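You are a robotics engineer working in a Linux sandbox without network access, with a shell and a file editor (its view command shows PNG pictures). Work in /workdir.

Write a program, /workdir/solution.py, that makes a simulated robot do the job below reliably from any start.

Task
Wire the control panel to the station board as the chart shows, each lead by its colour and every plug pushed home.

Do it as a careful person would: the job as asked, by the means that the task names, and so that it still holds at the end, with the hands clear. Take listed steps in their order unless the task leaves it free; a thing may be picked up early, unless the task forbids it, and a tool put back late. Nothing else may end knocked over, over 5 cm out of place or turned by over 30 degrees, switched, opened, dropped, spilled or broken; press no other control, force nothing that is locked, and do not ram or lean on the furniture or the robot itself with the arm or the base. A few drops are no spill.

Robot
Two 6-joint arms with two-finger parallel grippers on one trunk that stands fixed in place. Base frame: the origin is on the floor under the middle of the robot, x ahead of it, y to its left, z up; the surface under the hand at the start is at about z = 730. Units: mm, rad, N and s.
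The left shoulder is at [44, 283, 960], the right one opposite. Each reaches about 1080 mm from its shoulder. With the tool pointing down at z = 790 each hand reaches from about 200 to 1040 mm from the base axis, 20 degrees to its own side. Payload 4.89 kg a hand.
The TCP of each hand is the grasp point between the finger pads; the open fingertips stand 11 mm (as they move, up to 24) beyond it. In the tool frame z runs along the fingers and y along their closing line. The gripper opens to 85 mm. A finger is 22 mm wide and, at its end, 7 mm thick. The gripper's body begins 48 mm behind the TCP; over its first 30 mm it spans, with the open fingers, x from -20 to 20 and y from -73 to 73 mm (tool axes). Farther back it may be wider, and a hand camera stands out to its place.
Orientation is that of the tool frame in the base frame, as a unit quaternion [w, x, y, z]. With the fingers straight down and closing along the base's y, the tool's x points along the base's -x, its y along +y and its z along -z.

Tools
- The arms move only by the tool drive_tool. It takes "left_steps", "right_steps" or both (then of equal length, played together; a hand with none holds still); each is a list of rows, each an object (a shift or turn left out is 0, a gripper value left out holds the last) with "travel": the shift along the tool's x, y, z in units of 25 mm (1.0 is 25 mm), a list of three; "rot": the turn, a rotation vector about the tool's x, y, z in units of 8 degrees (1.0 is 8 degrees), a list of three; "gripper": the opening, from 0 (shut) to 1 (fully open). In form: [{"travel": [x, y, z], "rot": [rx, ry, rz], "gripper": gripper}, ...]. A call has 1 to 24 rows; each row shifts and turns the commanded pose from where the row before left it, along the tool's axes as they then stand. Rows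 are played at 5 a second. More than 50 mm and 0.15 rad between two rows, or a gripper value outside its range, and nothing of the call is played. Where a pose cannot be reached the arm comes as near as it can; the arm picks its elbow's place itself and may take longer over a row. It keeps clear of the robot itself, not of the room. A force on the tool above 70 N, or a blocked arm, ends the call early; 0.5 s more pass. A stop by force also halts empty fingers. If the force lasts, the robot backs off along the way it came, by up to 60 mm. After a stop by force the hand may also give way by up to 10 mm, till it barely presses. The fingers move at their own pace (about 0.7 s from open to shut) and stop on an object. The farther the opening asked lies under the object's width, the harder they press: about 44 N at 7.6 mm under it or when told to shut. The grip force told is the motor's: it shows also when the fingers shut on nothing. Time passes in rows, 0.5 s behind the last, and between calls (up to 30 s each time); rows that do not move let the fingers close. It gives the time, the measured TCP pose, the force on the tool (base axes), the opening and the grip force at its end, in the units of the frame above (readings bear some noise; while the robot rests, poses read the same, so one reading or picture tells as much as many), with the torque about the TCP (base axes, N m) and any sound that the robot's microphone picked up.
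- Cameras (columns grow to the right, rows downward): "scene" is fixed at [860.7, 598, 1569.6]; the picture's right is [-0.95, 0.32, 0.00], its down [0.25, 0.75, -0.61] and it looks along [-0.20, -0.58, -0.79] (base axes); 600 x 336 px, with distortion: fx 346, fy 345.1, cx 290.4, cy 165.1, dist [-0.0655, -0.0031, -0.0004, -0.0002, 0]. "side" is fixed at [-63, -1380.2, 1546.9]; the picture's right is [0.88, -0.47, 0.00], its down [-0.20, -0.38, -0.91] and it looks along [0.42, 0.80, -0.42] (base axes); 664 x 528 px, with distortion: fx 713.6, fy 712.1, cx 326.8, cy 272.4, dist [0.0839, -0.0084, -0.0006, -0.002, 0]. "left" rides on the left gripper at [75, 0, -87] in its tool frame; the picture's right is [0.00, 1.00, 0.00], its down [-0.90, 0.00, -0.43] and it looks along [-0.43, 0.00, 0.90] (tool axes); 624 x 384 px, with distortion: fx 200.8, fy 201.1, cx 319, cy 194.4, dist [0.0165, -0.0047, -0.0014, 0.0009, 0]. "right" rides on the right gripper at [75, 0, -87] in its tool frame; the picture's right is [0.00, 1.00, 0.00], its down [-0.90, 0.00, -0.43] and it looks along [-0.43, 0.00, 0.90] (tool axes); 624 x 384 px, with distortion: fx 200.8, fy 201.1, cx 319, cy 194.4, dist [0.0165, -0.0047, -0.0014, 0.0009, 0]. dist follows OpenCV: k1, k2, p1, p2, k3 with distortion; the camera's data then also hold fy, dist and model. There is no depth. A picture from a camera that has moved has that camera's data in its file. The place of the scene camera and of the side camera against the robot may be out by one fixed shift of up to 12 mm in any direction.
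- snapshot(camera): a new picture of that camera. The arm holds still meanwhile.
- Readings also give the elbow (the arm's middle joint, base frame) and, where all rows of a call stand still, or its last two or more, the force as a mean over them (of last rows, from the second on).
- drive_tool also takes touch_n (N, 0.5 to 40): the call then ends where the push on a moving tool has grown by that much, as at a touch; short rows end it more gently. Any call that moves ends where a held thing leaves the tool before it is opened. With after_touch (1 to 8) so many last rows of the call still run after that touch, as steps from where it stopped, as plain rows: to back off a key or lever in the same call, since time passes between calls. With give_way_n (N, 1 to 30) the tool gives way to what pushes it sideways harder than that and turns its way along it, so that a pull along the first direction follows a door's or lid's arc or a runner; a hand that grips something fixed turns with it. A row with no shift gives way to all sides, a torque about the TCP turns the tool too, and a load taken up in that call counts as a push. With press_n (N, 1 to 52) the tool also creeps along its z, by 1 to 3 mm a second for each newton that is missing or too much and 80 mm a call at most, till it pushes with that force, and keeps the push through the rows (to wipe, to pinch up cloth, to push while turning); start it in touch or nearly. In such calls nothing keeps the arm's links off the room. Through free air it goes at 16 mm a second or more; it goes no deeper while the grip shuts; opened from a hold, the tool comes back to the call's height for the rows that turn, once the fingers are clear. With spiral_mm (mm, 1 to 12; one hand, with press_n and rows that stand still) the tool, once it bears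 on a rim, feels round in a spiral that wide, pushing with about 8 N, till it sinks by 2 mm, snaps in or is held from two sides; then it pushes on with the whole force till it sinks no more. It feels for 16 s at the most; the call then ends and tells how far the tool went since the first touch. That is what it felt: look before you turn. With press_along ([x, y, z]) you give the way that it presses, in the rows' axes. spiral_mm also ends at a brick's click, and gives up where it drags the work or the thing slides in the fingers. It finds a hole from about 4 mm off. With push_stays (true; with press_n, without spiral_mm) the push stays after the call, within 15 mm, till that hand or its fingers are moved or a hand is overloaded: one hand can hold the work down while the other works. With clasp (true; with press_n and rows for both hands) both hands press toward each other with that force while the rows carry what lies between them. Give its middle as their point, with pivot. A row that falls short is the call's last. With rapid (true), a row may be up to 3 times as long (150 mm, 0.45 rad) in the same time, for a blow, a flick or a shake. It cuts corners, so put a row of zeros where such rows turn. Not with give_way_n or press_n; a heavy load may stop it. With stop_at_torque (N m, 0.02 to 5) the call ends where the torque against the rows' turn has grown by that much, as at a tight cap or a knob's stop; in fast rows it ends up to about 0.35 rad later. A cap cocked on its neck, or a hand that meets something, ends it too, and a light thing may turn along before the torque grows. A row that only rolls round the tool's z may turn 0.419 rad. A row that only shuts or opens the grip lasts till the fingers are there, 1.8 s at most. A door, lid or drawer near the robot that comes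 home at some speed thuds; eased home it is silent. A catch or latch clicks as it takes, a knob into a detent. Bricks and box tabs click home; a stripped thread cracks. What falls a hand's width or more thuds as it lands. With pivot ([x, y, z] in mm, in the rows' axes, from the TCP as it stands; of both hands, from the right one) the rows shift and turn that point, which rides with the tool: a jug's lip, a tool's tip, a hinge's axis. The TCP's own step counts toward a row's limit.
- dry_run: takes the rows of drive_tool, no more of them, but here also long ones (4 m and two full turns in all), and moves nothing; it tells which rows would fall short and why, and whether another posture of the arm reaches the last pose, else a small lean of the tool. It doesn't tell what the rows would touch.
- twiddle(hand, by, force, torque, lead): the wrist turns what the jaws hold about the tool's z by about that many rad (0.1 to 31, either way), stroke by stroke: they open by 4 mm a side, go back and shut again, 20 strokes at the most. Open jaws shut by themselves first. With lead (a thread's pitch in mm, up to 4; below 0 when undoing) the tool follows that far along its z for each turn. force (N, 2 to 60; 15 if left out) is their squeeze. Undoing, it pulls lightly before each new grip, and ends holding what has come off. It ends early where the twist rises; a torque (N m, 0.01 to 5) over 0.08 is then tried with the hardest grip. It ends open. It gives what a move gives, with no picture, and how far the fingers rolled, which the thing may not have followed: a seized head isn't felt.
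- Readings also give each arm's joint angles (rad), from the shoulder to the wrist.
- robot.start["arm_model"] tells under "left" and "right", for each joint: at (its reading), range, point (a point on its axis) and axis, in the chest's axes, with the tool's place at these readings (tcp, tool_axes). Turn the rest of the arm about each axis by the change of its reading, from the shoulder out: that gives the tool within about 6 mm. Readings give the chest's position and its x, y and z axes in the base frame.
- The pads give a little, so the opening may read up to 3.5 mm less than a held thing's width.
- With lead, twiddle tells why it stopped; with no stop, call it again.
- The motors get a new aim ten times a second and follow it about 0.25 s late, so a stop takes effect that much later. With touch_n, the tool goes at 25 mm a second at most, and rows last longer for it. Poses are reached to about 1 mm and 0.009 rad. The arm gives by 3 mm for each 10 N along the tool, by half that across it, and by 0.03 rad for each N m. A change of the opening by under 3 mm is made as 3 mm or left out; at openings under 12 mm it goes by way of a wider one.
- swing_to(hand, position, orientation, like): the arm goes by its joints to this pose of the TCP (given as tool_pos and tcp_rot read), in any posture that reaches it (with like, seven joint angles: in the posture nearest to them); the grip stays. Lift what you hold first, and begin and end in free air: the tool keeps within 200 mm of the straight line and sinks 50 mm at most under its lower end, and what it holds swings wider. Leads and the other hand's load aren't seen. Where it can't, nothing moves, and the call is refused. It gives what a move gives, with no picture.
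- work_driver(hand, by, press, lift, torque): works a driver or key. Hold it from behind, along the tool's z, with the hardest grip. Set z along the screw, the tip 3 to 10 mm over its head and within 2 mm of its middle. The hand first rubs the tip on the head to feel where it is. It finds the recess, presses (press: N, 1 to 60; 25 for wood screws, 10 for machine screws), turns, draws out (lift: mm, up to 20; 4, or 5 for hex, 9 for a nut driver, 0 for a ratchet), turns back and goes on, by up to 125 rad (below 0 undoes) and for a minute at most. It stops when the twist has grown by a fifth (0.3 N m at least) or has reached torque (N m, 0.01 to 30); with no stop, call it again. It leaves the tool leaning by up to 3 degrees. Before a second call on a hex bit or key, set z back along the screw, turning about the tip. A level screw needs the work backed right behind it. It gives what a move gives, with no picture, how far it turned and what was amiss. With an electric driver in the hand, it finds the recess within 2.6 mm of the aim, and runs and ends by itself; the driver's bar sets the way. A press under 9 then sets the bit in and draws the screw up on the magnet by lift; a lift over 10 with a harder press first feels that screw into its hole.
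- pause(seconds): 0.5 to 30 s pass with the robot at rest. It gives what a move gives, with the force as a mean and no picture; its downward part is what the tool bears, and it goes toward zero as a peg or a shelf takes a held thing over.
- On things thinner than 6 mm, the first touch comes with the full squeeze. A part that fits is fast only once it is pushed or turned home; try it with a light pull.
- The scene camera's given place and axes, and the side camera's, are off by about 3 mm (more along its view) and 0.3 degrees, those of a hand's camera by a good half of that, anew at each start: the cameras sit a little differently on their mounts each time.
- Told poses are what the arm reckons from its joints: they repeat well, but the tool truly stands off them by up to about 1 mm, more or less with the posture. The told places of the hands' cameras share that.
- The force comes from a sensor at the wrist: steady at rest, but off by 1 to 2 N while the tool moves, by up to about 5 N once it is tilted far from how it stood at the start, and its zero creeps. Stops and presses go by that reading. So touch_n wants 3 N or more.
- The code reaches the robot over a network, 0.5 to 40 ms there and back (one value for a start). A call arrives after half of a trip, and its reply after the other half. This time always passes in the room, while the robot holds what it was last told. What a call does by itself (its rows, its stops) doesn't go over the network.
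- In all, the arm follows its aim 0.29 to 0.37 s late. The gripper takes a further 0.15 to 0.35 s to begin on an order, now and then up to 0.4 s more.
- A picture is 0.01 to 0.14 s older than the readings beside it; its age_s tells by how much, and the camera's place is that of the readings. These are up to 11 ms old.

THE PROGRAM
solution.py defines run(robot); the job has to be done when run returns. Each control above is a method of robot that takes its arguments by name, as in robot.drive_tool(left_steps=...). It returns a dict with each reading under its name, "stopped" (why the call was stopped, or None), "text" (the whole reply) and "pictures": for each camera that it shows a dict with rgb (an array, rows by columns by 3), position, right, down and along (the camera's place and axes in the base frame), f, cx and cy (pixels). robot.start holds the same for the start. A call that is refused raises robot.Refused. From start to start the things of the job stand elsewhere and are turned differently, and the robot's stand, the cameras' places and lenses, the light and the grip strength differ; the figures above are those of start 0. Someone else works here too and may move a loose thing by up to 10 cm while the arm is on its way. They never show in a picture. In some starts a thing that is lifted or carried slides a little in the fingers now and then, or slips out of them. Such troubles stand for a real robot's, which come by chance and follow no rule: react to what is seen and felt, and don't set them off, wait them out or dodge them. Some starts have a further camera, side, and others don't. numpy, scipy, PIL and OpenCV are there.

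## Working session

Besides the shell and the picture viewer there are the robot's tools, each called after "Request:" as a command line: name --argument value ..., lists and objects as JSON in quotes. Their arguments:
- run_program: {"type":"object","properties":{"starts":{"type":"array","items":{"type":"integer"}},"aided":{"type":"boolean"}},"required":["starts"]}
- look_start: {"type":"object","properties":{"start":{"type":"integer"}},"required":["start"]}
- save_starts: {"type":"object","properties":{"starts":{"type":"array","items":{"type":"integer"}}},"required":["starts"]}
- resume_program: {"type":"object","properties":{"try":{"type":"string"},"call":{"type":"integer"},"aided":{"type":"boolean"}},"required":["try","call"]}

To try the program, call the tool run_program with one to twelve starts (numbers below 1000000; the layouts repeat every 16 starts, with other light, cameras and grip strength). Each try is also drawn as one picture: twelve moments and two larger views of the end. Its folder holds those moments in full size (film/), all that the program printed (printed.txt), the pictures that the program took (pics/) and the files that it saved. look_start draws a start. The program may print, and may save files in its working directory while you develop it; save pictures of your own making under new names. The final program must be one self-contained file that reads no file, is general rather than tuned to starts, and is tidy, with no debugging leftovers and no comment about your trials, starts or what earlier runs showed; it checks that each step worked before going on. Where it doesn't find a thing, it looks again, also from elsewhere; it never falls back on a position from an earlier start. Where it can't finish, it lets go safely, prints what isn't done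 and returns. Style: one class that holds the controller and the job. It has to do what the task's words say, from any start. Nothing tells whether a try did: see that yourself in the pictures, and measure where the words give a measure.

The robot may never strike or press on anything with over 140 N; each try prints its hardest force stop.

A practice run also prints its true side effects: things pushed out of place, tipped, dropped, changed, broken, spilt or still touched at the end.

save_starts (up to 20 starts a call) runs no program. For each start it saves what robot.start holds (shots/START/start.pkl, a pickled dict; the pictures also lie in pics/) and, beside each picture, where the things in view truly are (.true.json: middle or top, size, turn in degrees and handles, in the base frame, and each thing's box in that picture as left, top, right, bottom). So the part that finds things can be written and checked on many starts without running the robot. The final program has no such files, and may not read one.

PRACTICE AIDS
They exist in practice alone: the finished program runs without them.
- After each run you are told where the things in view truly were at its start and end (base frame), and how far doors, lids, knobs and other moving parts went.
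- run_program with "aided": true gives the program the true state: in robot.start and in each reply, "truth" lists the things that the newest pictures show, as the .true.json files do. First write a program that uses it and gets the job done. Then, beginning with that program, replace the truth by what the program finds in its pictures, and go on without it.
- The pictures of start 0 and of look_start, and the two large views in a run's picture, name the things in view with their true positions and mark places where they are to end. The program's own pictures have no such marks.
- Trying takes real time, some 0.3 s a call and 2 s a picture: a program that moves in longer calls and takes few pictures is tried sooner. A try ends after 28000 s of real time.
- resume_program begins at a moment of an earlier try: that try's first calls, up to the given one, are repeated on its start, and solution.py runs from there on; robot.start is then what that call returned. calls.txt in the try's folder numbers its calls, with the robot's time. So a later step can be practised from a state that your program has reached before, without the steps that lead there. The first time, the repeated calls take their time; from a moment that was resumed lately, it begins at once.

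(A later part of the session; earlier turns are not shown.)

Request:
run_program --starts '[2000,2001,2002,2003,2004,2005,2006,2007,2008,2009,2010,2011]'

```text
start 2000: the program ran to its end; ended at 533 s after 258 calls; force stops 0; side effects: none; picture: runs/028_start2000/film.png
truly, at the start (base frame, mm): red lead middle [698.0, 92.0, 733.0]; red plug middle [653.0, 388.0, 737.0], turned -57.0 degrees; red plug middle [728.0, -202.0, 737.0], turned -23.0 degrees; black lead middle [518.0, -40.0, 733.0]; black plug middle [500.0, 260.0, 737.0], turned -33.0 degrees; black plug middle [533.0, -341.0, 737.0], turned -124.0 degrees; blue lead middle [702.0, 12.0, 733.0]; blue plug middle [693.0, 310.0, 737.0], turned -78.0 degrees; blue plug middle [713.0, -287.0, 737.0], turned -67.0 degrees; green lead middle [629.0, -73.0, 733.0]; green plug middle [670.0, 224.0, 737.0], turned -50.0 degrees; green plug middle [602.0, -372.0, 737.0], turned -86.0 degrees; yellow lead middle [658.0, 16.0, 733.0]; yellow plug middle [622.0, 311.0, 737.0], turned 36.0 degrees; yellow plug middle [651.0, -285.0, 737.0], turned -179.0 degrees
truly, at the end (base frame, mm): red lead middle [621.0, 88.0, 741.0]; red plug middle [742.0, 294.0, 760.0], turned 29.0 degrees; red plug middle [742.0, -70.0, 760.0], turned 140.0 degrees; black lead middle [596.0, 107.0, 742.0]; black plug middle [742.0, 247.0, 760.0], turned -19.0 degrees; black plug middle [742.0, -15.0, 760.0], turned 153.0 degrees; blue lead middle [627.0, -12.0, 740.0]; blue plug middle [742.0, 200.0, 760.0], turned -7.0 degrees; blue plug middle [742.0, -180.0, 760.0], turned 126.0 degrees; green lead middle [619.0, -51.0, 741.0]; green plug middle [742.0, 153.0, 760.0], turned 10.0 degrees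; green plug middle [742.0, -235.0, 759.0], turned 174.0 degrees; yellow lead middle [597.0, 21.0, 741.0]; yellow plug middle [742.0, 106.0, 760.0], turned -14.0 degrees; yellow plug middle [742.0, -125.0, 760.0], turned 129.0 degrees

start 2001: the program ran to its end; ended at 550 s after 265 calls; force stops 0; side effects: none; picture: runs/028_start2001/film.png
truly, at the start (base frame, mm): red lead middle [606.0, 94.0, 733.0]; red plug middle [600.0, 395.0, 737.0], turned -60.0 degrees; red plug middle [609.0, -207.0, 737.0], turned -55.0 degrees; black lead middle [566.0, 191.0, 733.0]; black plug middle [551.0, 491.0, 737.0], turned -33.0 degrees; black plug middle [579.0, -110.0, 737.0], turned -125.0 degrees; blue lead middle [703.0, 120.0, 733.0]; blue plug middle [724.0, 410.0, 737.0], turned -57.0 degrees; blue plug middle [730.0, -172.0, 737.0], turned -28.0 degrees; green lead middle [544.0, 18.0, 733.0]; green plug middle [546.0, 319.0, 737.0], turned -36.0 degrees; green plug middle [540.0, -284.0, 737.0], turned -128.0 degrees; yellow lead middle [741.0, 189.0, 733.0]; yellow plug middle [748.0, 489.0, 737.0], turned -69.0 degrees; yellow plug middle [712.0, -109.0, 737.0], turned -105.0 degrees
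truly, at the end (base frame, mm): red lead middle [619.0, 187.0, 739.0]; red plug middle [742.0, 394.0, 760.0], turned -38.0 degrees; red plug middle [742.0, 30.0, 760.0], turned 164.0 degrees; black lead middle [601.0, 191.0, 741.0]; black plug middle [742.0, 347.0, 760.0], turned 14.0 degrees; black plug middle [742.0, 85.0, 759.0], turned -177.0 degrees; blue lead middle [618.0, 121.0, 741.0]; blue plug middle [742.0, 300.0, 760.0], turned 3.0 degrees; blue plug middle [742.0, -80.0, 760.0], turned 170.0 degrees; green lead middle [618.0, 50.0, 742.0]; green plug middle [742.0, 253.0, 760.0], turned -15.0 degrees; green plug middle [742.0, -135.0, 760.0], turned 18.0 degrees; yellow lead middle [603.0, 130.0, 744.0]; yellow plug middle [742.0, 206.0, 760.0], turned 63.0 degrees; yellow plug middle [742.0, -25.0, 760.0], turned -146.0 degrees

start 2002: the program ran to its end; ended at 503 s after 245 calls; force stops 0; side effects: none; picture: runs/028_start2002/film.png
truly, at the start (base frame, mm): red lead middle [689.0, 172.0, 733.0]; red plug middle [672.0, 473.0, 737.0], turned -166.0 degrees; red plug middle [703.0, -128.0, 737.0], turned -17.0 degrees; black lead middle [622.0, 46.0, 733.0]; black plug middle [617.0, 347.0, 737.0], turned -35.0 degrees; black plug middle [625.0, -255.0, 737.0], turned -127.0 degrees; blue lead middle [805.0, 122.0, 733.0]; blue plug middle [806.0, 424.0, 737.0], turned -132.0 degrees; blue plug middle [802.0, -179.0, 737.0], turned -92.0 degrees; green lead middle [687.0, 103.0, 734.0]; green plug middle [757.0, 391.0, 737.0], turned 78.0 degrees; green plug middle [674.0, -197.0, 737.0], turned 97.0 degrees; yellow lead middle [738.0, 144.0, 733.0]; yellow plug middle [736.0, 445.0, 737.0], turned 84.0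 degrees; yellow plug middle [737.0, -158.0, 737.0], turned 93.0 degrees
truly, at the end (base frame, mm): red lead middle [721.0, 184.0, 744.0]; red plug middle [842.0, 394.0, 760.0], turned -63.0 degrees; red plug middle [842.0, 30.0, 759.0], turned -179.0 degrees; black lead middle [694.0, 216.0, 743.0]; black plug middle [842.0, 347.0, 760.0], turned 4.0 degrees; black plug middle [842.0, 85.0, 760.0], turned 173.0 degrees; blue lead middle [721.0, 115.0, 741.0]; blue plug middle [842.0, 300.0, 760.0], turned 77.0 degrees; blue plug middle [842.0, -80.0, 760.0], turned -175.0 degrees; green lead middle [722.0, 82.0, 745.0]; green plug middle [842.0, 253.0, 760.0], turned -19.0 degrees; green plug middle [842.0, -135.0, 760.0], turned -163.0 degrees; yellow lead middle [719.0, 116.0, 741.0]; yellow plug middle [842.0, 206.0, 760.0], turned 64.0 degrees; yellow plug middle [842.0, -25.0, 760.0], turned -171.0 degrees

start 2003: the program ran to its end; ended at 543 s after 262 calls; force stops 0; side effects: none; picture: runs/028_start2003/film.png
truly, at the start (base frame, mm): red lead middle [645.0, 223.0, 733.0]; red plug middle [631.0, 524.0, 737.0], turned -58.0 degrees; red plug middle [656.0, -78.0, 737.0], turned -53.0 degrees; black lead middle [558.0, 116.0, 733.0]; black plug middle [564.0, 417.0, 737.0], turned -37.0 degrees; black plug middle [551.0, -185.0, 737.0], turned -129.0 degrees; blue lead middle [758.0, 115.0, 733.0]; blue plug middle [755.0, 416.0, 737.0], turned -131.0 degrees; blue plug middle [759.0, -186.0, 737.0], turned -91.0 degrees; green lead middle [587.0, 181.0, 733.0]; green plug middle [585.0, 482.0, 737.0], turned -36.0 degrees; green plug middle [586.0, -120.0, 737.0], turned -127.0 degrees; yellow lead middle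 [712.0, 219.0, 733.0]; yellow plug middle [714.0, 520.0, 737.0], turned -38.0 degrees; yellow plug middle [707.0, -82.0, 737.0], turned -113.0 degrees
truly, at the end (base frame, mm): red lead middle [675.0, 231.0, 740.0]; red plug middle [792.0, 444.0, 760.0], turned 20.0 degrees; red plug middle [792.0, 80.0, 760.0], turned -168.0 degrees; black lead middle [646.0, 278.0, 741.0]; black plug middle [792.0, 397.0, 760.0], turned -20.0 degrees; black plug middle [792.0, 135.0, 760.0], turned 170.0 degrees; blue lead middle [668.0, 172.0, 740.0]; blue plug middle [792.0, 350.0, 760.0], turned 74.0 degrees; blue plug middle [792.0, -30.0, 760.0], turned 109.0 degrees; green lead middle [666.0, 108.0, 743.0]; green plug middle [792.0, 303.0, 760.0], turned -50.0 degrees; green plug middle [792.0, -85.0, 760.0], turned -150.0 degrees; yellow lead middle [652.0, 177.0, 741.0]; yellow plug middle [792.0, 256.0, 760.0], turned 41.0 degrees; yellow plug middle [792.0, 25.0, 760.0], turned -162.0 degrees

start 2004: the program ran to its end; ended at 528 s after 250 calls; force stops 0; side effects: none; picture: runs/028_start2004/film.png
truly, at the start (base frame, mm): red lead middle [794.0, -79.0, 733.0]; red plug middle [822.0, 214.0, 737.0], turned -5.0 degrees; red plug middle [835.0, -375.0, 737.0], turned -38.0 degrees; black lead middle [667.0, 73.0, 733.0]; black plug middle [646.0, 373.0, 737.0], turned -32.0 degrees; black plug middle [686.0, -228.0, 737.0], turned -124.0 degrees; blue lead middle [850.0, 84.0, 733.0]; blue plug middle [849.0, 385.0, 737.0], turned -119.0 degrees; blue plug middle [849.0, -218.0, 737.0], turned -112.0 degrees; green lead middle [725.0, 9.0, 733.0]; green plug middle [735.0, 311.0, 737.0], turned -70.0 degrees; green plug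 middle [713.0, -292.0, 737.0], turned -157.0 degrees; yellow lead middle [808.0, -27.0, 733.0]; yellow plug middle [794.0, 270.0, 737.0], turned -28.0 degrees; yellow plug middle [779.0, -325.0, 737.0], turned -177.0 degrees
truly, at the end (base frame, mm): red lead middle [771.0, 85.0, 741.0]; red plug middle [892.0, 294.0, 760.0], turned 29.0 degrees; red plug middle [892.0, -70.0, 760.0], turned 176.0 degrees; black lead middle [744.0, 111.0, 742.0]; black plug middle [892.0, 247.0, 760.0], turned 23.0 degrees; black plug middle [892.0, -15.0, 760.0], turned 84.0 degrees; blue lead middle [768.0, 21.0, 739.0]; blue plug middle [892.0, 200.0, 760.0], turned 72.0 degrees; blue plug middle [892.0, -180.0, 760.0], turned 180.0 degrees; green lead middle [769.0, -31.0, 741.0]; green plug middle [892.0, 153.0, 760.0], turned 5.0 degrees; green plug middle [892.0, -235.0, 760.0], turned -119.0 degrees; yellow lead middle [748.0, -27.0, 741.0]; yellow plug middle [892.0, 106.0, 760.0], turned 0.0 degrees; yellow plug middle [892.0, -125.0, 760.0], turned -180.0 degrees

start 2005: the program ran to its end; ended at 534 s after 261 calls; force stops 0; side effects: none; picture: runs/028_start2005/film.png
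truly, at the start (base frame, mm): red lead middle [619.0, 164.0, 733.0]; red plug middle [630.0, 465.0, 737.0], turned -63.0 degrees; red plug middle [606.0, -137.0, 737.0], turned -58.0 degrees; black lead middle [505.0, 113.0, 733.0]; black plug middle [504.0, 414.0, 737.0], turned -36.0 degrees; black plug middle [504.0, -188.0, 737.0], turned -127.0 degrees; blue lead middle [729.0, 199.0, 733.0]; blue plug middle [750.0, 500.0, 737.0], turned -136.0 degrees; blue plug middle [705.0, -101.0, 737.0], turned -96.0 degrees; green lead middle [558.0, 49.0, 733.0]; green plug middle [578.0, 349.0, 737.0], turned -40.0 degrees; green plug middle [536.0, -252.0, 737.0], turned -131.0 degrees; yellow lead middle [672.0, 24.0, 733.0]; yellow plug middle [646.0, 324.0, 737.0], turned -32.0 degrees; yellow plug middle [696.0, -276.0, 737.0], turned -108.0 degrees
truly, at the end (base frame, mm): red lead middle [623.0, 184.0, 740.0]; red plug middle [742.0, 394.0, 759.0], turned 4.0 degrees; red plug middle [742.0, 30.0, 760.0], turned 179.0 degrees; black lead middle [594.0, 212.0, 742.0]; black plug middle [742.0, 347.0, 759.0], turned 9.0 degrees; black plug middle [742.0, 85.0, 760.0], turned -40.0 degrees; blue lead middle [619.0, 121.0, 740.0]; blue plug middle [742.0, 300.0, 760.0], turned 61.0 degrees; blue plug middle [742.0, -80.0, 760.0], turned -152.0 degrees; green lead middle [617.0, 59.0, 742.0]; green plug middle [742.0, 253.0, 760.0], turned 49.0 degrees; green plug middle [742.0, -135.0, 760.0], turned 157.0 degrees; yellow lead middle [595.0, 114.0, 741.0]; yellow plug middle [742.0, 206.0, 760.0], turned 25.0 degrees; yellow plug middle [742.0, -25.0, 760.0], turned -175.0 degrees

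start 2006: the program ran to its end; ended at 718 s after 356 calls; force stops 0; side effects: none; picture: runs/028_start2006/film.png
truly, at the start (base frame, mm): red lead middle [710.0, 94.0, 733.0]; red plug middle [759.0, 391.0, 737.0], turned -73.0 degrees; red plug middle [662.0, -203.0, 737.0], turned -69.0 degrees; black lead middle [621.0, 264.0, 733.0]; black plug middle [661.0, 563.0, 737.0], turned -119.0 degrees; black plug middle [569.0, -32.0, 737.0], turned -105.0 degrees; blue lead middle [726.0, 189.0, 734.0]; blue plug middle [678.0, 483.0, 737.0], turned -158.0 degrees; blue plug middle [751.0, -103.0, 737.0], turned -35.0 degrees; green lead middle [576.0, 138.0, 733.0]; green plug middle [547.0, 438.0, 737.0], turned 14.0 degrees; green plug middle [602.0, -162.0, 737.0], turned -105.0 degrees; yellow lead middle [689.0, 160.0, 733.0]; yellow plug middle [703.0, 457.0, 737.0], turned -49.0 degrees; yellow plug middle [662.0, -139.0, 737.0], turned -118.0 degrees
truly, at the end (base frame, mm): red lead middle [677.0, 229.0, 739.0]; red plug middle [792.0, 444.0, 760.0], turned 80.0 degrees; red plug middle [792.0, 80.0, 760.0], turned 105.0 degrees; black lead middle [645.0, 258.0, 742.0]; black plug middle [792.0, 397.0, 760.0], turned 22.0 degrees; black plug middle [792.0, 135.0, 760.0], turned 116.0 degrees; blue lead middle [669.0, 165.0, 739.0]; blue plug middle [792.0, 350.0, 760.0], turned -42.0 degrees; blue plug middle [792.0, -30.0, 759.0], turned 163.0 degrees; green lead middle [667.0, 111.0, 744.0]; green plug middle [792.0, 303.0, 760.0], turned 18.0 degrees; green plug middle [792.0, -85.0, 760.0], turned -127.0 degrees; yellow lead middle [657.0, 147.0, 741.0]; yellow plug middle [792.0, 256.0, 760.0], turned 23.0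 degrees; yellow plug middle [792.0, 25.0, 760.0], turned 141.0 degrees

start 2007: the program ran to its end; ended at 565 s after 269 calls; force stops 1, the hardest at 70 N; side effects: none; picture: runs/028_start2007/film.png
truly, at the start (base frame, mm): red lead middle [610.0, 223.0, 733.0]; red plug middle [596.0, 524.0, 737.0], turned -58.0 degrees; red plug middle [622.0, -78.0, 737.0], turned -53.0 degrees; black lead middle [498.0, 161.0, 733.0]; black plug middle [500.0, 462.0, 737.0], turned -36.0 degrees; black plug middle [493.0, -140.0, 737.0], turned -128.0 degrees; blue lead middle [685.0, 184.0, 734.0]; blue plug middle [706.0, 484.0, 737.0], turned 143.0 degrees; blue plug middle [683.0, -113.0, 737.0], turned -160.0 degrees; green lead middle [555.0, 135.0, 733.0]; green plug middle [554.0, 436.0, 737.0], turned -36.0 degrees; green plug middle [554.0, -166.0, 737.0], turned -127.0 degrees; yellow lead middle [695.0, 125.0, 733.0]; yellow plug middle [660.0, 422.0, 737.0], turned -132.0 degrees; yellow plug middle [736.0, -172.0, 737.0], turned -146.0 degrees
truly, at the end (base frame, mm): red lead middle [611.0, 257.0, 742.0]; red plug middle [742.0, 444.0, 760.0], turned -41.0 degrees; red plug middle [742.0, 80.0, 760.0], turned -172.0 degrees; black lead middle [594.0, 264.0, 743.0]; black plug middle [742.0, 397.0, 760.0], turned -15.0 degrees; black plug middle [742.0, 135.0, 760.0], turned 64.0 degrees; blue lead middle [626.0, 163.0, 740.0]; blue plug middle [742.0, 350.0, 760.0], turned 31.0 degrees; blue plug middle [742.0, -30.0, 760.0], turned -71.0 degrees; green lead middle [617.0, 108.0, 744.0]; green plug middle [742.0, 303.0, 760.0], turned 31.0 degrees; green plug middle [742.0, -85.0, 760.0], turned -68.0 degrees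; yellow lead middle [618.0, 117.0, 740.0]; yellow plug middle [742.0, 256.0, 760.0], turned 27.0 degrees; yellow plug middle [742.0, 25.0, 760.0], turned 100.0 degrees

start 2008: the program ran to its end; ended at 536 s after 254 calls; force stops 0; side effects: none; picture: runs/028_start2008/film.png
truly, at the start (base frame, mm): red lead middle [725.0, -10.0, 733.0]; red plug middle [659.0, 281.0, 737.0], turned -17.0 degrees; red plug middle [775.0, -307.0, 737.0], turned -86.0 degrees; black lead middle [587.0, 142.0, 733.0]; black plug middle [590.0, 444.0, 737.0], turned -12.0 degrees; black plug middle [576.0, -159.0, 737.0], turned 86.0 degrees; blue lead middle [768.0, 85.0, 733.0]; blue plug middle [763.0, 386.0, 737.0], turned -122.0 degrees; blue plug middle [769.0, -217.0, 737.0], turned -105.0 degrees; green lead middle [603.0, 2.0, 733.0]; green plug middle [625.0, 302.0, 737.0], turned -30.0 degrees; green plug middle [577.0, -298.0, 737.0], turned -163.0 degrees; yellow lead middle [681.0, 93.0, 733.0]; yellow plug middle [680.0, 388.0, 737.0], turned -11.0 degrees; yellow plug middle [718.0, -201.0, 737.0], turned -142.0 degrees
truly, at the end (base frame, mm): red lead middle [678.0, 127.0, 740.0]; red plug middle [791.0, 344.0, 759.0], turned 4.0 degrees; red plug middle [792.0, -20.0, 760.0], turned 175.0 degrees; black lead middle [649.0, 143.0, 742.0]; black plug middle [792.0, 297.0, 760.0], turned 51.0 degrees; black plug middle [792.0, 35.0, 760.0], turned 166.0 degrees; blue lead middle [669.0, 71.0, 740.0]; blue plug middle [792.0, 250.0, 760.0], turned 69.0 degrees; blue plug middle [792.0, -130.0, 760.0], turned -177.0 degrees; green lead middle [667.0, 9.0, 741.0]; green plug middle [792.0, 203.0, 760.0], turned -23.0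 degrees; green plug middle [792.0, -185.0, 760.0], turned 156.0 degrees; yellow lead middle [651.0, 79.0, 743.0]; yellow plug middle [792.0, 156.0, 760.0], turned -5.0 degrees; yellow plug middle [792.0, -75.0, 759.0], turned 174.0 degrees

start 2009: the program ran to its end; ended at 529 s after 253 calls; force stops 0; side effects: none; picture: runs/028_start2009/film.png
truly, at the start (base frame, mm): red lead middle [664.0, 89.0, 733.0]; red plug middle [664.0, 390.0, 737.0], turned -61.0 degrees; red plug middle [662.0, -212.0, 737.0], turned -56.0 degrees; black lead middle [554.0, 23.0, 733.0]; black plug middle [550.0, 325.0, 737.0], turned -35.0 degrees; black plug middle [556.0, -278.0, 737.0], turned -127.0 degrees; blue lead middle [735.0, 51.0, 734.0]; blue plug middle [728.0, 350.0, 737.0], turned -160.0 degrees; blue plug middle [750.0, -248.0, 737.0], turned -149.0 degrees; green lead middle [622.0, 178.0, 733.0]; green plug middle [651.0, 478.0, 737.0], turned -42.0 degrees; green plug middle [591.0, -121.0, 737.0], turned -133.0 degrees; yellow lead middle [752.0, 193.0, 733.0]; yellow plug middle [741.0, 493.0, 737.0], turned -177.0 degrees; yellow plug middle [794.0, -103.0, 737.0], turned -155.0 degrees
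truly, at the end (base frame, mm): red lead middle [665.0, 195.0, 740.0]; red plug middle [792.0, 394.0, 760.0], turned 31.0 degrees; red plug middle [792.0, 30.0, 760.0], turned -124.0 degrees; black lead middle [667.0, 169.0, 742.0]; black plug middle [792.0, 347.0, 760.0], turned 11.0 degrees; black plug middle [792.0, 85.0, 760.0], turned -162.0 degrees; blue lead middle [671.0, 108.0, 741.0]; blue plug middle [792.0, 300.0, 759.0], turned -1.0 degrees; blue plug middle [792.0, -80.0, 760.0], turned 154.0 degrees; green lead middle [667.0, 70.0, 742.0]; green plug middle [792.0, 253.0, 760.0], turned -136.0 degrees; green plug middle [792.0, -135.0, 760.0], turned -123.0 degrees; yellow lead middle [690.0, 146.0, 742.0]; yellow plug middle [792.0, 206.0, 760.0], turned 3.0 degrees; yellow plug middle [792.0, -25.0, 760.0], turned 157.0 degrees

start 2010: the program ran to its end; ended at 504 s after 247 calls; force stops 0; side effects: none; picture: runs/028_start2010/film.png
truly, at the start (base frame, mm): red lead middle [667.0, 55.0, 733.0]; red plug middle [668.0, 356.0, 737.0], turned -61.0 degrees; red plug middle [664.0, -247.0, 737.0], turned -56.0 degrees; black lead middle [548.0, 70.0, 733.0]; black plug middle [541.0, 371.0, 737.0], turned -35.0 degrees; black plug middle [552.0, -231.0, 737.0], turned -126.0 degrees; blue lead middle [684.0, -16.0, 733.0]; blue plug middle [680.0, 285.0, 737.0], turned -131.0 degrees; blue plug middle [685.0, -317.0, 737.0], turned -91.0 degrees; green lead middle [711.0, 124.0, 733.0]; green plug middle [706.0, 426.0, 737.0], turned -35.0 degrees; green plug middle [714.0, -177.0, 737.0], turned -127.0 degrees; yellow lead middle [740.0, -20.0, 733.0]; yellow plug middle [762.0, 281.0, 737.0], turned -41.0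 degrees; yellow plug middle [716.0, -320.0, 737.0], turned -117.0 degrees
truly, at the end (base frame, mm): red lead middle [688.0, 120.0, 740.0]; red plug middle [792.0, 344.0, 760.0], turned -14.0 degrees; red plug middle [792.0, -20.0, 760.0], turned 94.0 degrees; black lead middle [644.0, 163.0, 742.0]; black plug middle [792.0, 297.0, 760.0], turned -8.0 degrees; black plug middle [792.0, 35.0, 760.0], turned 2.0 degrees; blue lead middle [689.0, 30.0, 739.0]; blue plug middle [792.0, 250.0, 760.0], turned 24.0 degrees; blue plug middle [792.0, -130.0, 760.0], turned 50.0 degrees; green lead middle [675.0, 20.0, 742.0]; green plug middle [792.0, 203.0, 760.0], turned 29.0 degrees; green plug middle [792.0, -185.0, 760.0], turned 156.0 degrees; yellow lead middle [680.0, 2.0, 741.0]; yellow plug middle [792.0, 156.0, 760.0], turned 83.0 degrees; yellow plug middle [792.0, -75.0, 760.0], turned -172.0 degrees

start 2011: the program ran to its end; ended at 616 s after 296 calls; force stops 1, the hardest at 70 N; side effects: none; picture: runs/028_start2011/film.png
truly, at the start (base frame, mm): red lead middle [643.0, -14.0, 737.0]; red plug middle [739.0, 268.0, 737.0], turned 159.0 degrees; red plug middle [609.0, -311.0, 737.0], turned -5.0 degrees; black lead middle [562.0, 142.0, 733.0]; black plug middle [609.0, 440.0, 737.0], turned -45.0 degrees; black plug middle [512.0, -155.0, 737.0], turned -136.0 degrees; blue lead middle [706.0, 119.0, 733.0]; blue plug middle [690.0, 420.0, 737.0], turned 152.0 degrees; blue plug middle [729.0, -180.0, 737.0], turned 159.0 degrees; green lead middle [655.0, 166.0, 733.0]; green plug middle [643.0, 466.0, 737.0], turned -42.0 degrees; green plug middle [668.0, -134.0, 737.0], turned -112.0 degrees; yellow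 lead middle [629.0, 59.0, 733.0]; yellow plug middle [675.0, 356.0, 737.0], turned -106.0 degrees; yellow plug middle [599.0, -241.0, 737.0], turned -5.0 degrees
truly, at the end (base frame, mm): red lead middle [628.0, 129.0, 742.0]; red plug middle [742.0, 344.0, 760.0], turned 91.0 degrees; red plug middle [742.0, -20.0, 760.0], turned 90.0 degrees; black lead middle [595.0, 163.0, 742.0]; black plug middle [742.0, 297.0, 760.0], turned -31.0 degrees; black plug middle [742.0, 35.0, 760.0], turned -171.0 degrees; blue lead middle [620.0, 67.0, 739.0]; blue plug middle [742.0, 250.0, 760.0], turned -22.0 degrees; blue plug middle [742.0, -130.0, 760.0], turned 97.0 degrees; green lead middle [632.0, 36.0, 743.0]; green plug middle [742.0, 203.0, 760.0], turned -31.0 degrees; green plug middle [742.0, -185.0, 760.0], turned -135.0 degrees; yellow lead middle [597.0, 65.0, 740.0]; yellow plug middle [742.0, 156.0, 760.0], turned 51.0 degrees; yellow plug middle [742.0, -75.0, 760.0], turned -165.0 degrees
```

```bash
cd /workdir; ls runs/028_start2007 runs/028_start2007/film | head -40; wc -c runs/028_*/printed.txt | tail -1; sed -n 40,52p runs/028_start2007/calls.txt | cut -c1-220; grep -ciE "stop|left the tool|thud" runs/028_*/calls.txt
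```

```text
runs/028_start2007:
calls.txt
film
film.png
pics
printed.txt
solution.py

runs/028_start2007/film:
00_0s.png
01_25s.png
02_50s.png
03_77s.png
04_101s.png
05_142s.png
06_172s.png
07_216s.png
08_278s.png
09_362s.png
10_452s.png
11_565s.png
0 total
40 72.4 s drive_tool
41 72.4 s snapshot
42 73.2 s snapshot
43 77.3 s drive_tool
44 77.3 s snapshot
45 81.6 s drive_tool
46 84.8 s drive_tool
47 87.5 s drive_tool
48 88.8 s drive_tool
49 90.7 s drive_tool
50 90.7 s snapshot
51 91.5 s snapshot
52 95.7 s drive_tool
runs/028_start2000/calls.txt:0
runs/028_start2001/calls.txt:0
runs/028_start2002/calls.txt:0
runs/028_start2003/calls.txt:0
runs/028_start2004/calls.txt:0
runs/028_start2005/calls.txt:0
runs/028_start2006/calls.txt:0
runs/028_start2007/calls.txt:0
runs/028_start2008/calls.txt:0
runs/028_start2009/calls.txt:0
runs/028_start2010/calls.txt:0
runs/028_start2011/calls.txt:0
```

View /workdir/runs/028_start2011/film.png

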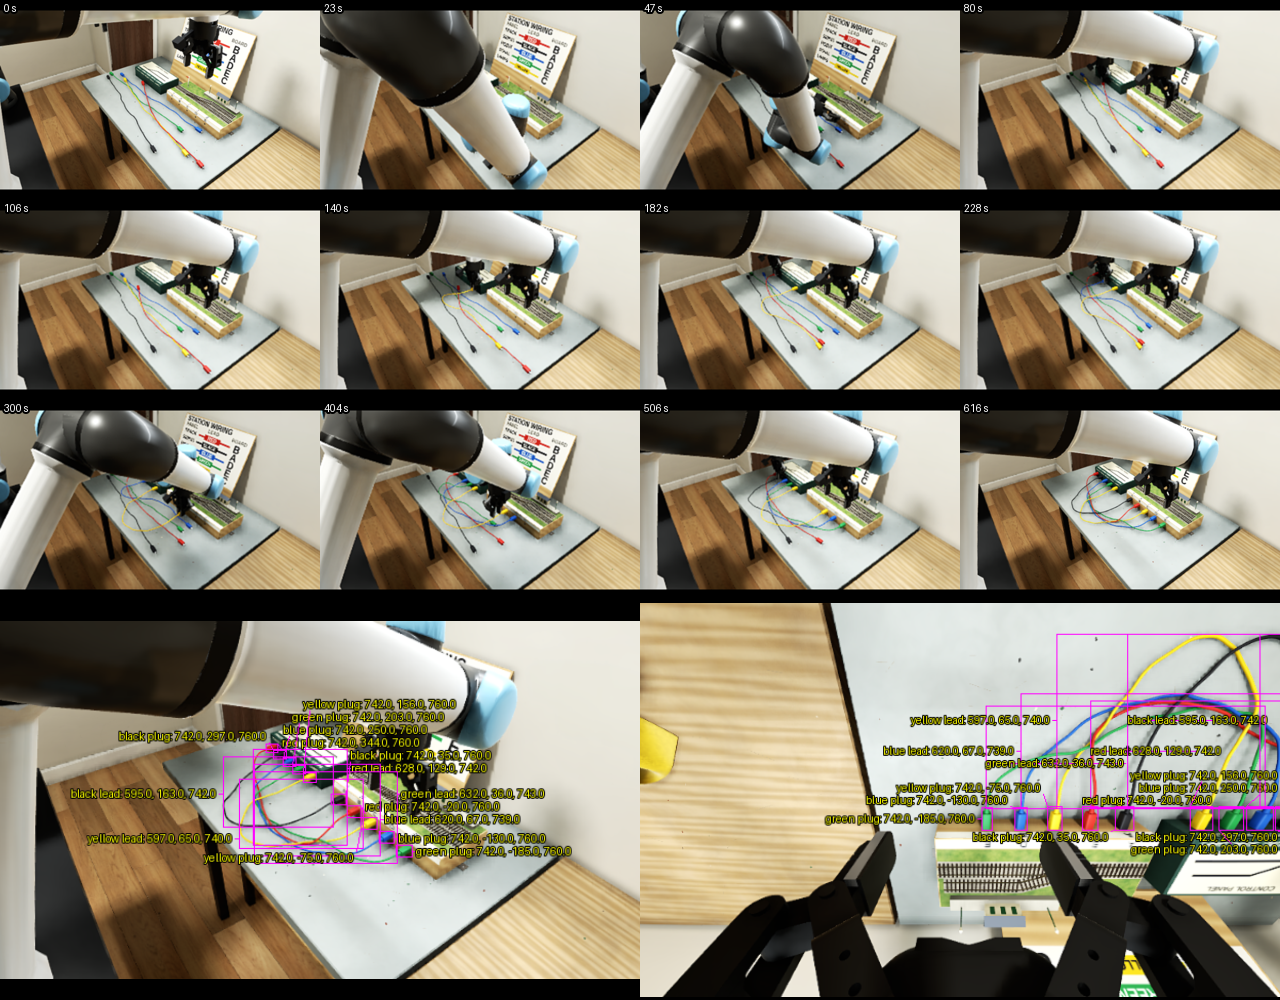

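Request:
run_program --starts '[2012,2013,2014,2015]'

```text
start 2012: the program ran to its end; ended at 613 s after 297 calls; force stops 0; side effects: none; picture: runs/029_start2012/film.png
truly, at the start (base frame, mm): red lead middle [666.0, -75.0, 733.0]; red plug middle [693.0, 225.0, 737.0], turned 57.0 degrees; red plug middle [635.0, -375.0, 737.0], turned 7.0 degrees; black lead middle [630.0, 67.0, 733.0]; black plug middle [614.0, 368.0, 737.0], turned -38.0 degrees; black plug middle [643.0, -234.0, 737.0], turned -99.0 degrees; blue lead middle [737.0, -24.0, 734.0]; blue plug middle [801.0, 265.0, 737.0], turned -102.0 degrees; blue plug middle [706.0, -318.0, 737.0], turned -157.0 degrees; green lead middle [702.0, 108.0, 733.0]; green plug middle [715.0, 409.0, 737.0], turned -32.0 degrees; green plug middle [685.0, -193.0, 737.0], turned -140.0 degrees; yellow lead middle [767.0, 37.0, 733.0]; yellow plug middle [792.0, 334.0, 737.0], turned -15.0 degrees; yellow plug middle [732.0, -259.0, 737.0], turned -135.0 degrees
truly, at the end (base frame, mm): red lead middle [724.0, 85.0, 742.0]; red plug middle [842.0, 294.0, 760.0], turned 17.0 degrees; red plug middle [842.0, -70.0, 760.0], turned -136.0 degrees; black lead middle [695.0, 113.0, 741.0]; black plug middle [842.0, 247.0, 760.0], turned 6.0 degrees; black plug middle [842.0, -15.0, 760.0], turned 96.0 degrees; blue lead middle [735.0, -21.0, 742.0]; blue plug middle [842.0, 200.0, 760.0], turned -144.0 degrees; blue plug middle [842.0, -180.0, 760.0], turned -67.0 degrees; green lead middle [721.0, -23.0, 743.0]; green plug middle [842.0, 153.0, 760.0], turned 178.0 degrees; green plug middle [842.0, -235.0, 760.0], turned -174.0 degrees; yellow lead middle [739.0, 16.0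, 741.0]; yellow plug middle [842.0, 106.0, 760.0], turned 63.0 degrees; yellow plug middle [842.0, -125.0, 760.0], turned -142.0 degrees

start 2013: the program ran to its end; ended at 553 s after 259 calls; force stops 0; side effects: none; picture: runs/029_start2013/film.png
truly, at the start (base frame, mm): red lead middle [694.0, 214.0, 733.0]; red plug middle [704.0, 516.0, 737.0], turned -52.0 degrees; red plug middle [682.0, -87.0, 737.0], turned -64.0 degrees; black lead middle [594.0, 179.0, 733.0]; black plug middle [621.0, 479.0, 737.0], turned -41.0 degrees; black plug middle [566.0, -121.0, 737.0], turned 157.0 degrees; blue lead middle [757.0, 113.0, 733.0]; blue plug middle [753.0, 414.0, 737.0], turned -131.0 degrees; blue plug middle [758.0, -189.0, 737.0], turned -91.0 degrees; green lead middle [629.0, 30.0, 733.0]; green plug middle [590.0, 328.0, 737.0], turned -82.0 degrees; green plug middle [658.0, -267.0, 737.0], turned -73.0 degrees; yellow lead middle [656.0, 58.0, 733.0]; yellow plug middle [689.0, 357.0, 737.0], turned -20.0 degrees; yellow plug middle [598.0, -237.0, 737.0], turned 165.0 degrees
truly, at the end (base frame, mm): red lead middle [663.0, 204.0, 741.0]; red plug middle [792.0, 394.0, 760.0], turned -6.0 degrees; red plug middle [792.0, 30.0, 760.0], turned 173.0 degrees; black lead middle [645.0, 214.0, 743.0]; black plug middle [792.0, 347.0, 760.0], turned -127.0 degrees; black plug middle [792.0, 85.0, 760.0], turned 173.0 degrees; blue lead middle [670.0, 97.0, 739.0]; blue plug middle [792.0, 300.0, 760.0], turned 69.0 degrees; blue plug middle [792.0, -80.0, 760.0], turned 107.0 degrees; green lead middle [667.0, 55.0, 741.0]; green plug middle [792.0, 253.0, 760.0], turned -5.0 degrees; green plug middle [792.0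, -135.0, 759.0], turned -180.0 degrees; yellow lead middle [643.0, 97.0, 742.0]; yellow plug middle [792.0, 206.0, 760.0], turned 22.0 degrees; yellow plug middle [792.0, -25.0, 760.0], turned 168.0 degrees

start 2014: the program ran to its end; ended at 521 s after 251 calls; force stops 0; side effects: none; picture: runs/029_start2014/film.png
truly, at the start (base frame, mm): red lead middle [660.0, 5.0, 733.0]; red plug middle [657.0, 306.0, 737.0], turned -47.0 degrees; red plug middle [660.0, -296.0, 737.0], turned -63.0 degrees; black lead middle [597.0, 127.0, 733.0]; black plug middle [633.0, 421.0, 737.0], turned -86.0 degrees; black plug middle [552.0, -167.0, 737.0], turned -150.0 degrees; blue lead middle [758.0, 33.0, 733.0]; blue plug middle [767.0, 334.0, 737.0], turned -133.0 degrees; blue plug middle [746.0, -268.0, 737.0], turned -94.0 degrees; green lead middle [595.0, 35.0, 734.0]; green plug middle [591.0, 333.0, 737.0], turned -139.0 degrees; green plug middle [568.0, -262.0, 737.0], turned -24.0 degrees; yellow lead middle [707.0, 113.0, 733.0]; yellow plug middle [730.0, 413.0, 737.0], turned -35.0 degrees; yellow plug middle [681.0, -187.0, 737.0], turned -125.0 degrees
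truly, at the end (base frame, mm): red lead middle [667.0, 140.0, 739.0]; red plug middle [792.0, 344.0, 760.0], turned 13.0 degrees; red plug middle [792.0, -20.0, 760.0], turned -171.0 degrees; black lead middle [645.0, 160.0, 743.0]; black plug middle [792.0, 297.0, 760.0], turned 13.0 degrees; black plug middle [792.0, 35.0, 759.0], turned -179.0 degrees; blue lead middle [667.0, 71.0, 741.0]; blue plug middle [792.0, 250.0, 760.0], turned -37.0 degrees; blue plug middle [792.0, -130.0, 760.0], turned 167.0 degrees; green lead middle [666.0, 8.0, 743.0]; green plug middle [792.0, 203.0, 760.0], turned -51.0 degrees; green plug middle [792.0, -185.0, 760.0], turned 161.0 degrees; yellow lead middle [659.0, 85.0, 741.0]; yellow plug middle [792.0, 156.0, 760.0], turned 59.0 degrees; yellow plug middle [792.0, -75.0, 760.0], turned 175.0 degrees

start 2015: the program ran to its end; ended at 530 s after 256 calls; force stops 0; side effects: none; picture: runs/029_start2015/film.png
truly, at the start (base frame, mm): red lead middle [597.0, 101.0, 733.0]; red plug middle [595.0, 402.0, 737.0], turned -49.0 degrees; red plug middle [598.0, -200.0, 737.0], turned -60.0 degrees; black lead middle [507.0, 87.0, 733.0]; black plug middle [496.0, 388.0, 737.0], turned -34.0 degrees; black plug middle [516.0, -214.0, 737.0], turned -125.0 degrees; blue lead middle [644.0, 18.0, 733.0]; blue plug middle [680.0, 310.0, 737.0], turned -158.0 degrees; blue plug middle [611.0, -276.0, 737.0], turned -127.0 degrees; green lead middle [569.0, -15.0, 733.0]; green plug middle [579.0, 286.0, 737.0], turned -33.0 degrees; green plug middle [557.0, -316.0, 737.0], turned -137.0 degrees; yellow lead middle [661.0, 31.0, 733.0]; yellow plug middle [627.0, 329.0, 737.0], turned -39.0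 degrees; yellow plug middle [689.0, -268.0, 737.0], turned -128.0 degrees
truly, at the end (base frame, mm): red lead middle [634.0, 123.0, 740.0]; red plug middle [742.0, 344.0, 760.0], turned 25.0 degrees; red plug middle [742.0, -20.0, 760.0], turned 106.0 degrees; black lead middle [602.0, 134.0, 742.0]; black plug middle [742.0, 297.0, 760.0], turned -8.0 degrees; black plug middle [742.0, 35.0, 760.0], turned -148.0 degrees; blue lead middle [619.0, 64.0, 741.0]; blue plug middle [742.0, 250.0, 760.0], turned 10.0 degrees; blue plug middle [742.0, -130.0, 760.0], turned 167.0 degrees; green lead middle [619.0, 24.0, 743.0]; green plug middle [742.0, 203.0, 760.0], turned 48.0 degrees; green plug middle [742.0, -185.0, 760.0], turned -166.0 degrees; yellow lead middle [604.0, 60.0, 744.0]; yellow plug middle [742.0, 156.0, 760.0], turned 56.0 degrees; yellow plug middle [742.0, -75.0, 760.0], turned -151.0 degrees
```

```bash
cd /workdir && md5sum solution.py main.py runs/028_*/solution.py runs/029_*/solution.py | awk '{print $1}' | sort | uniq -c && ls -d runs/028_* runs/029_* | wc -l && cat runs/028_*/printed.txt runs/029_*/printed.txt | wc -c && grep -cE "open\(|pickle|truth|DEBUG" solution.py; grep -c "^class " solution.py
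```

```text
     18 841c8b21f9ee8420f635f65b5c9feb69
16
0
0
1
```

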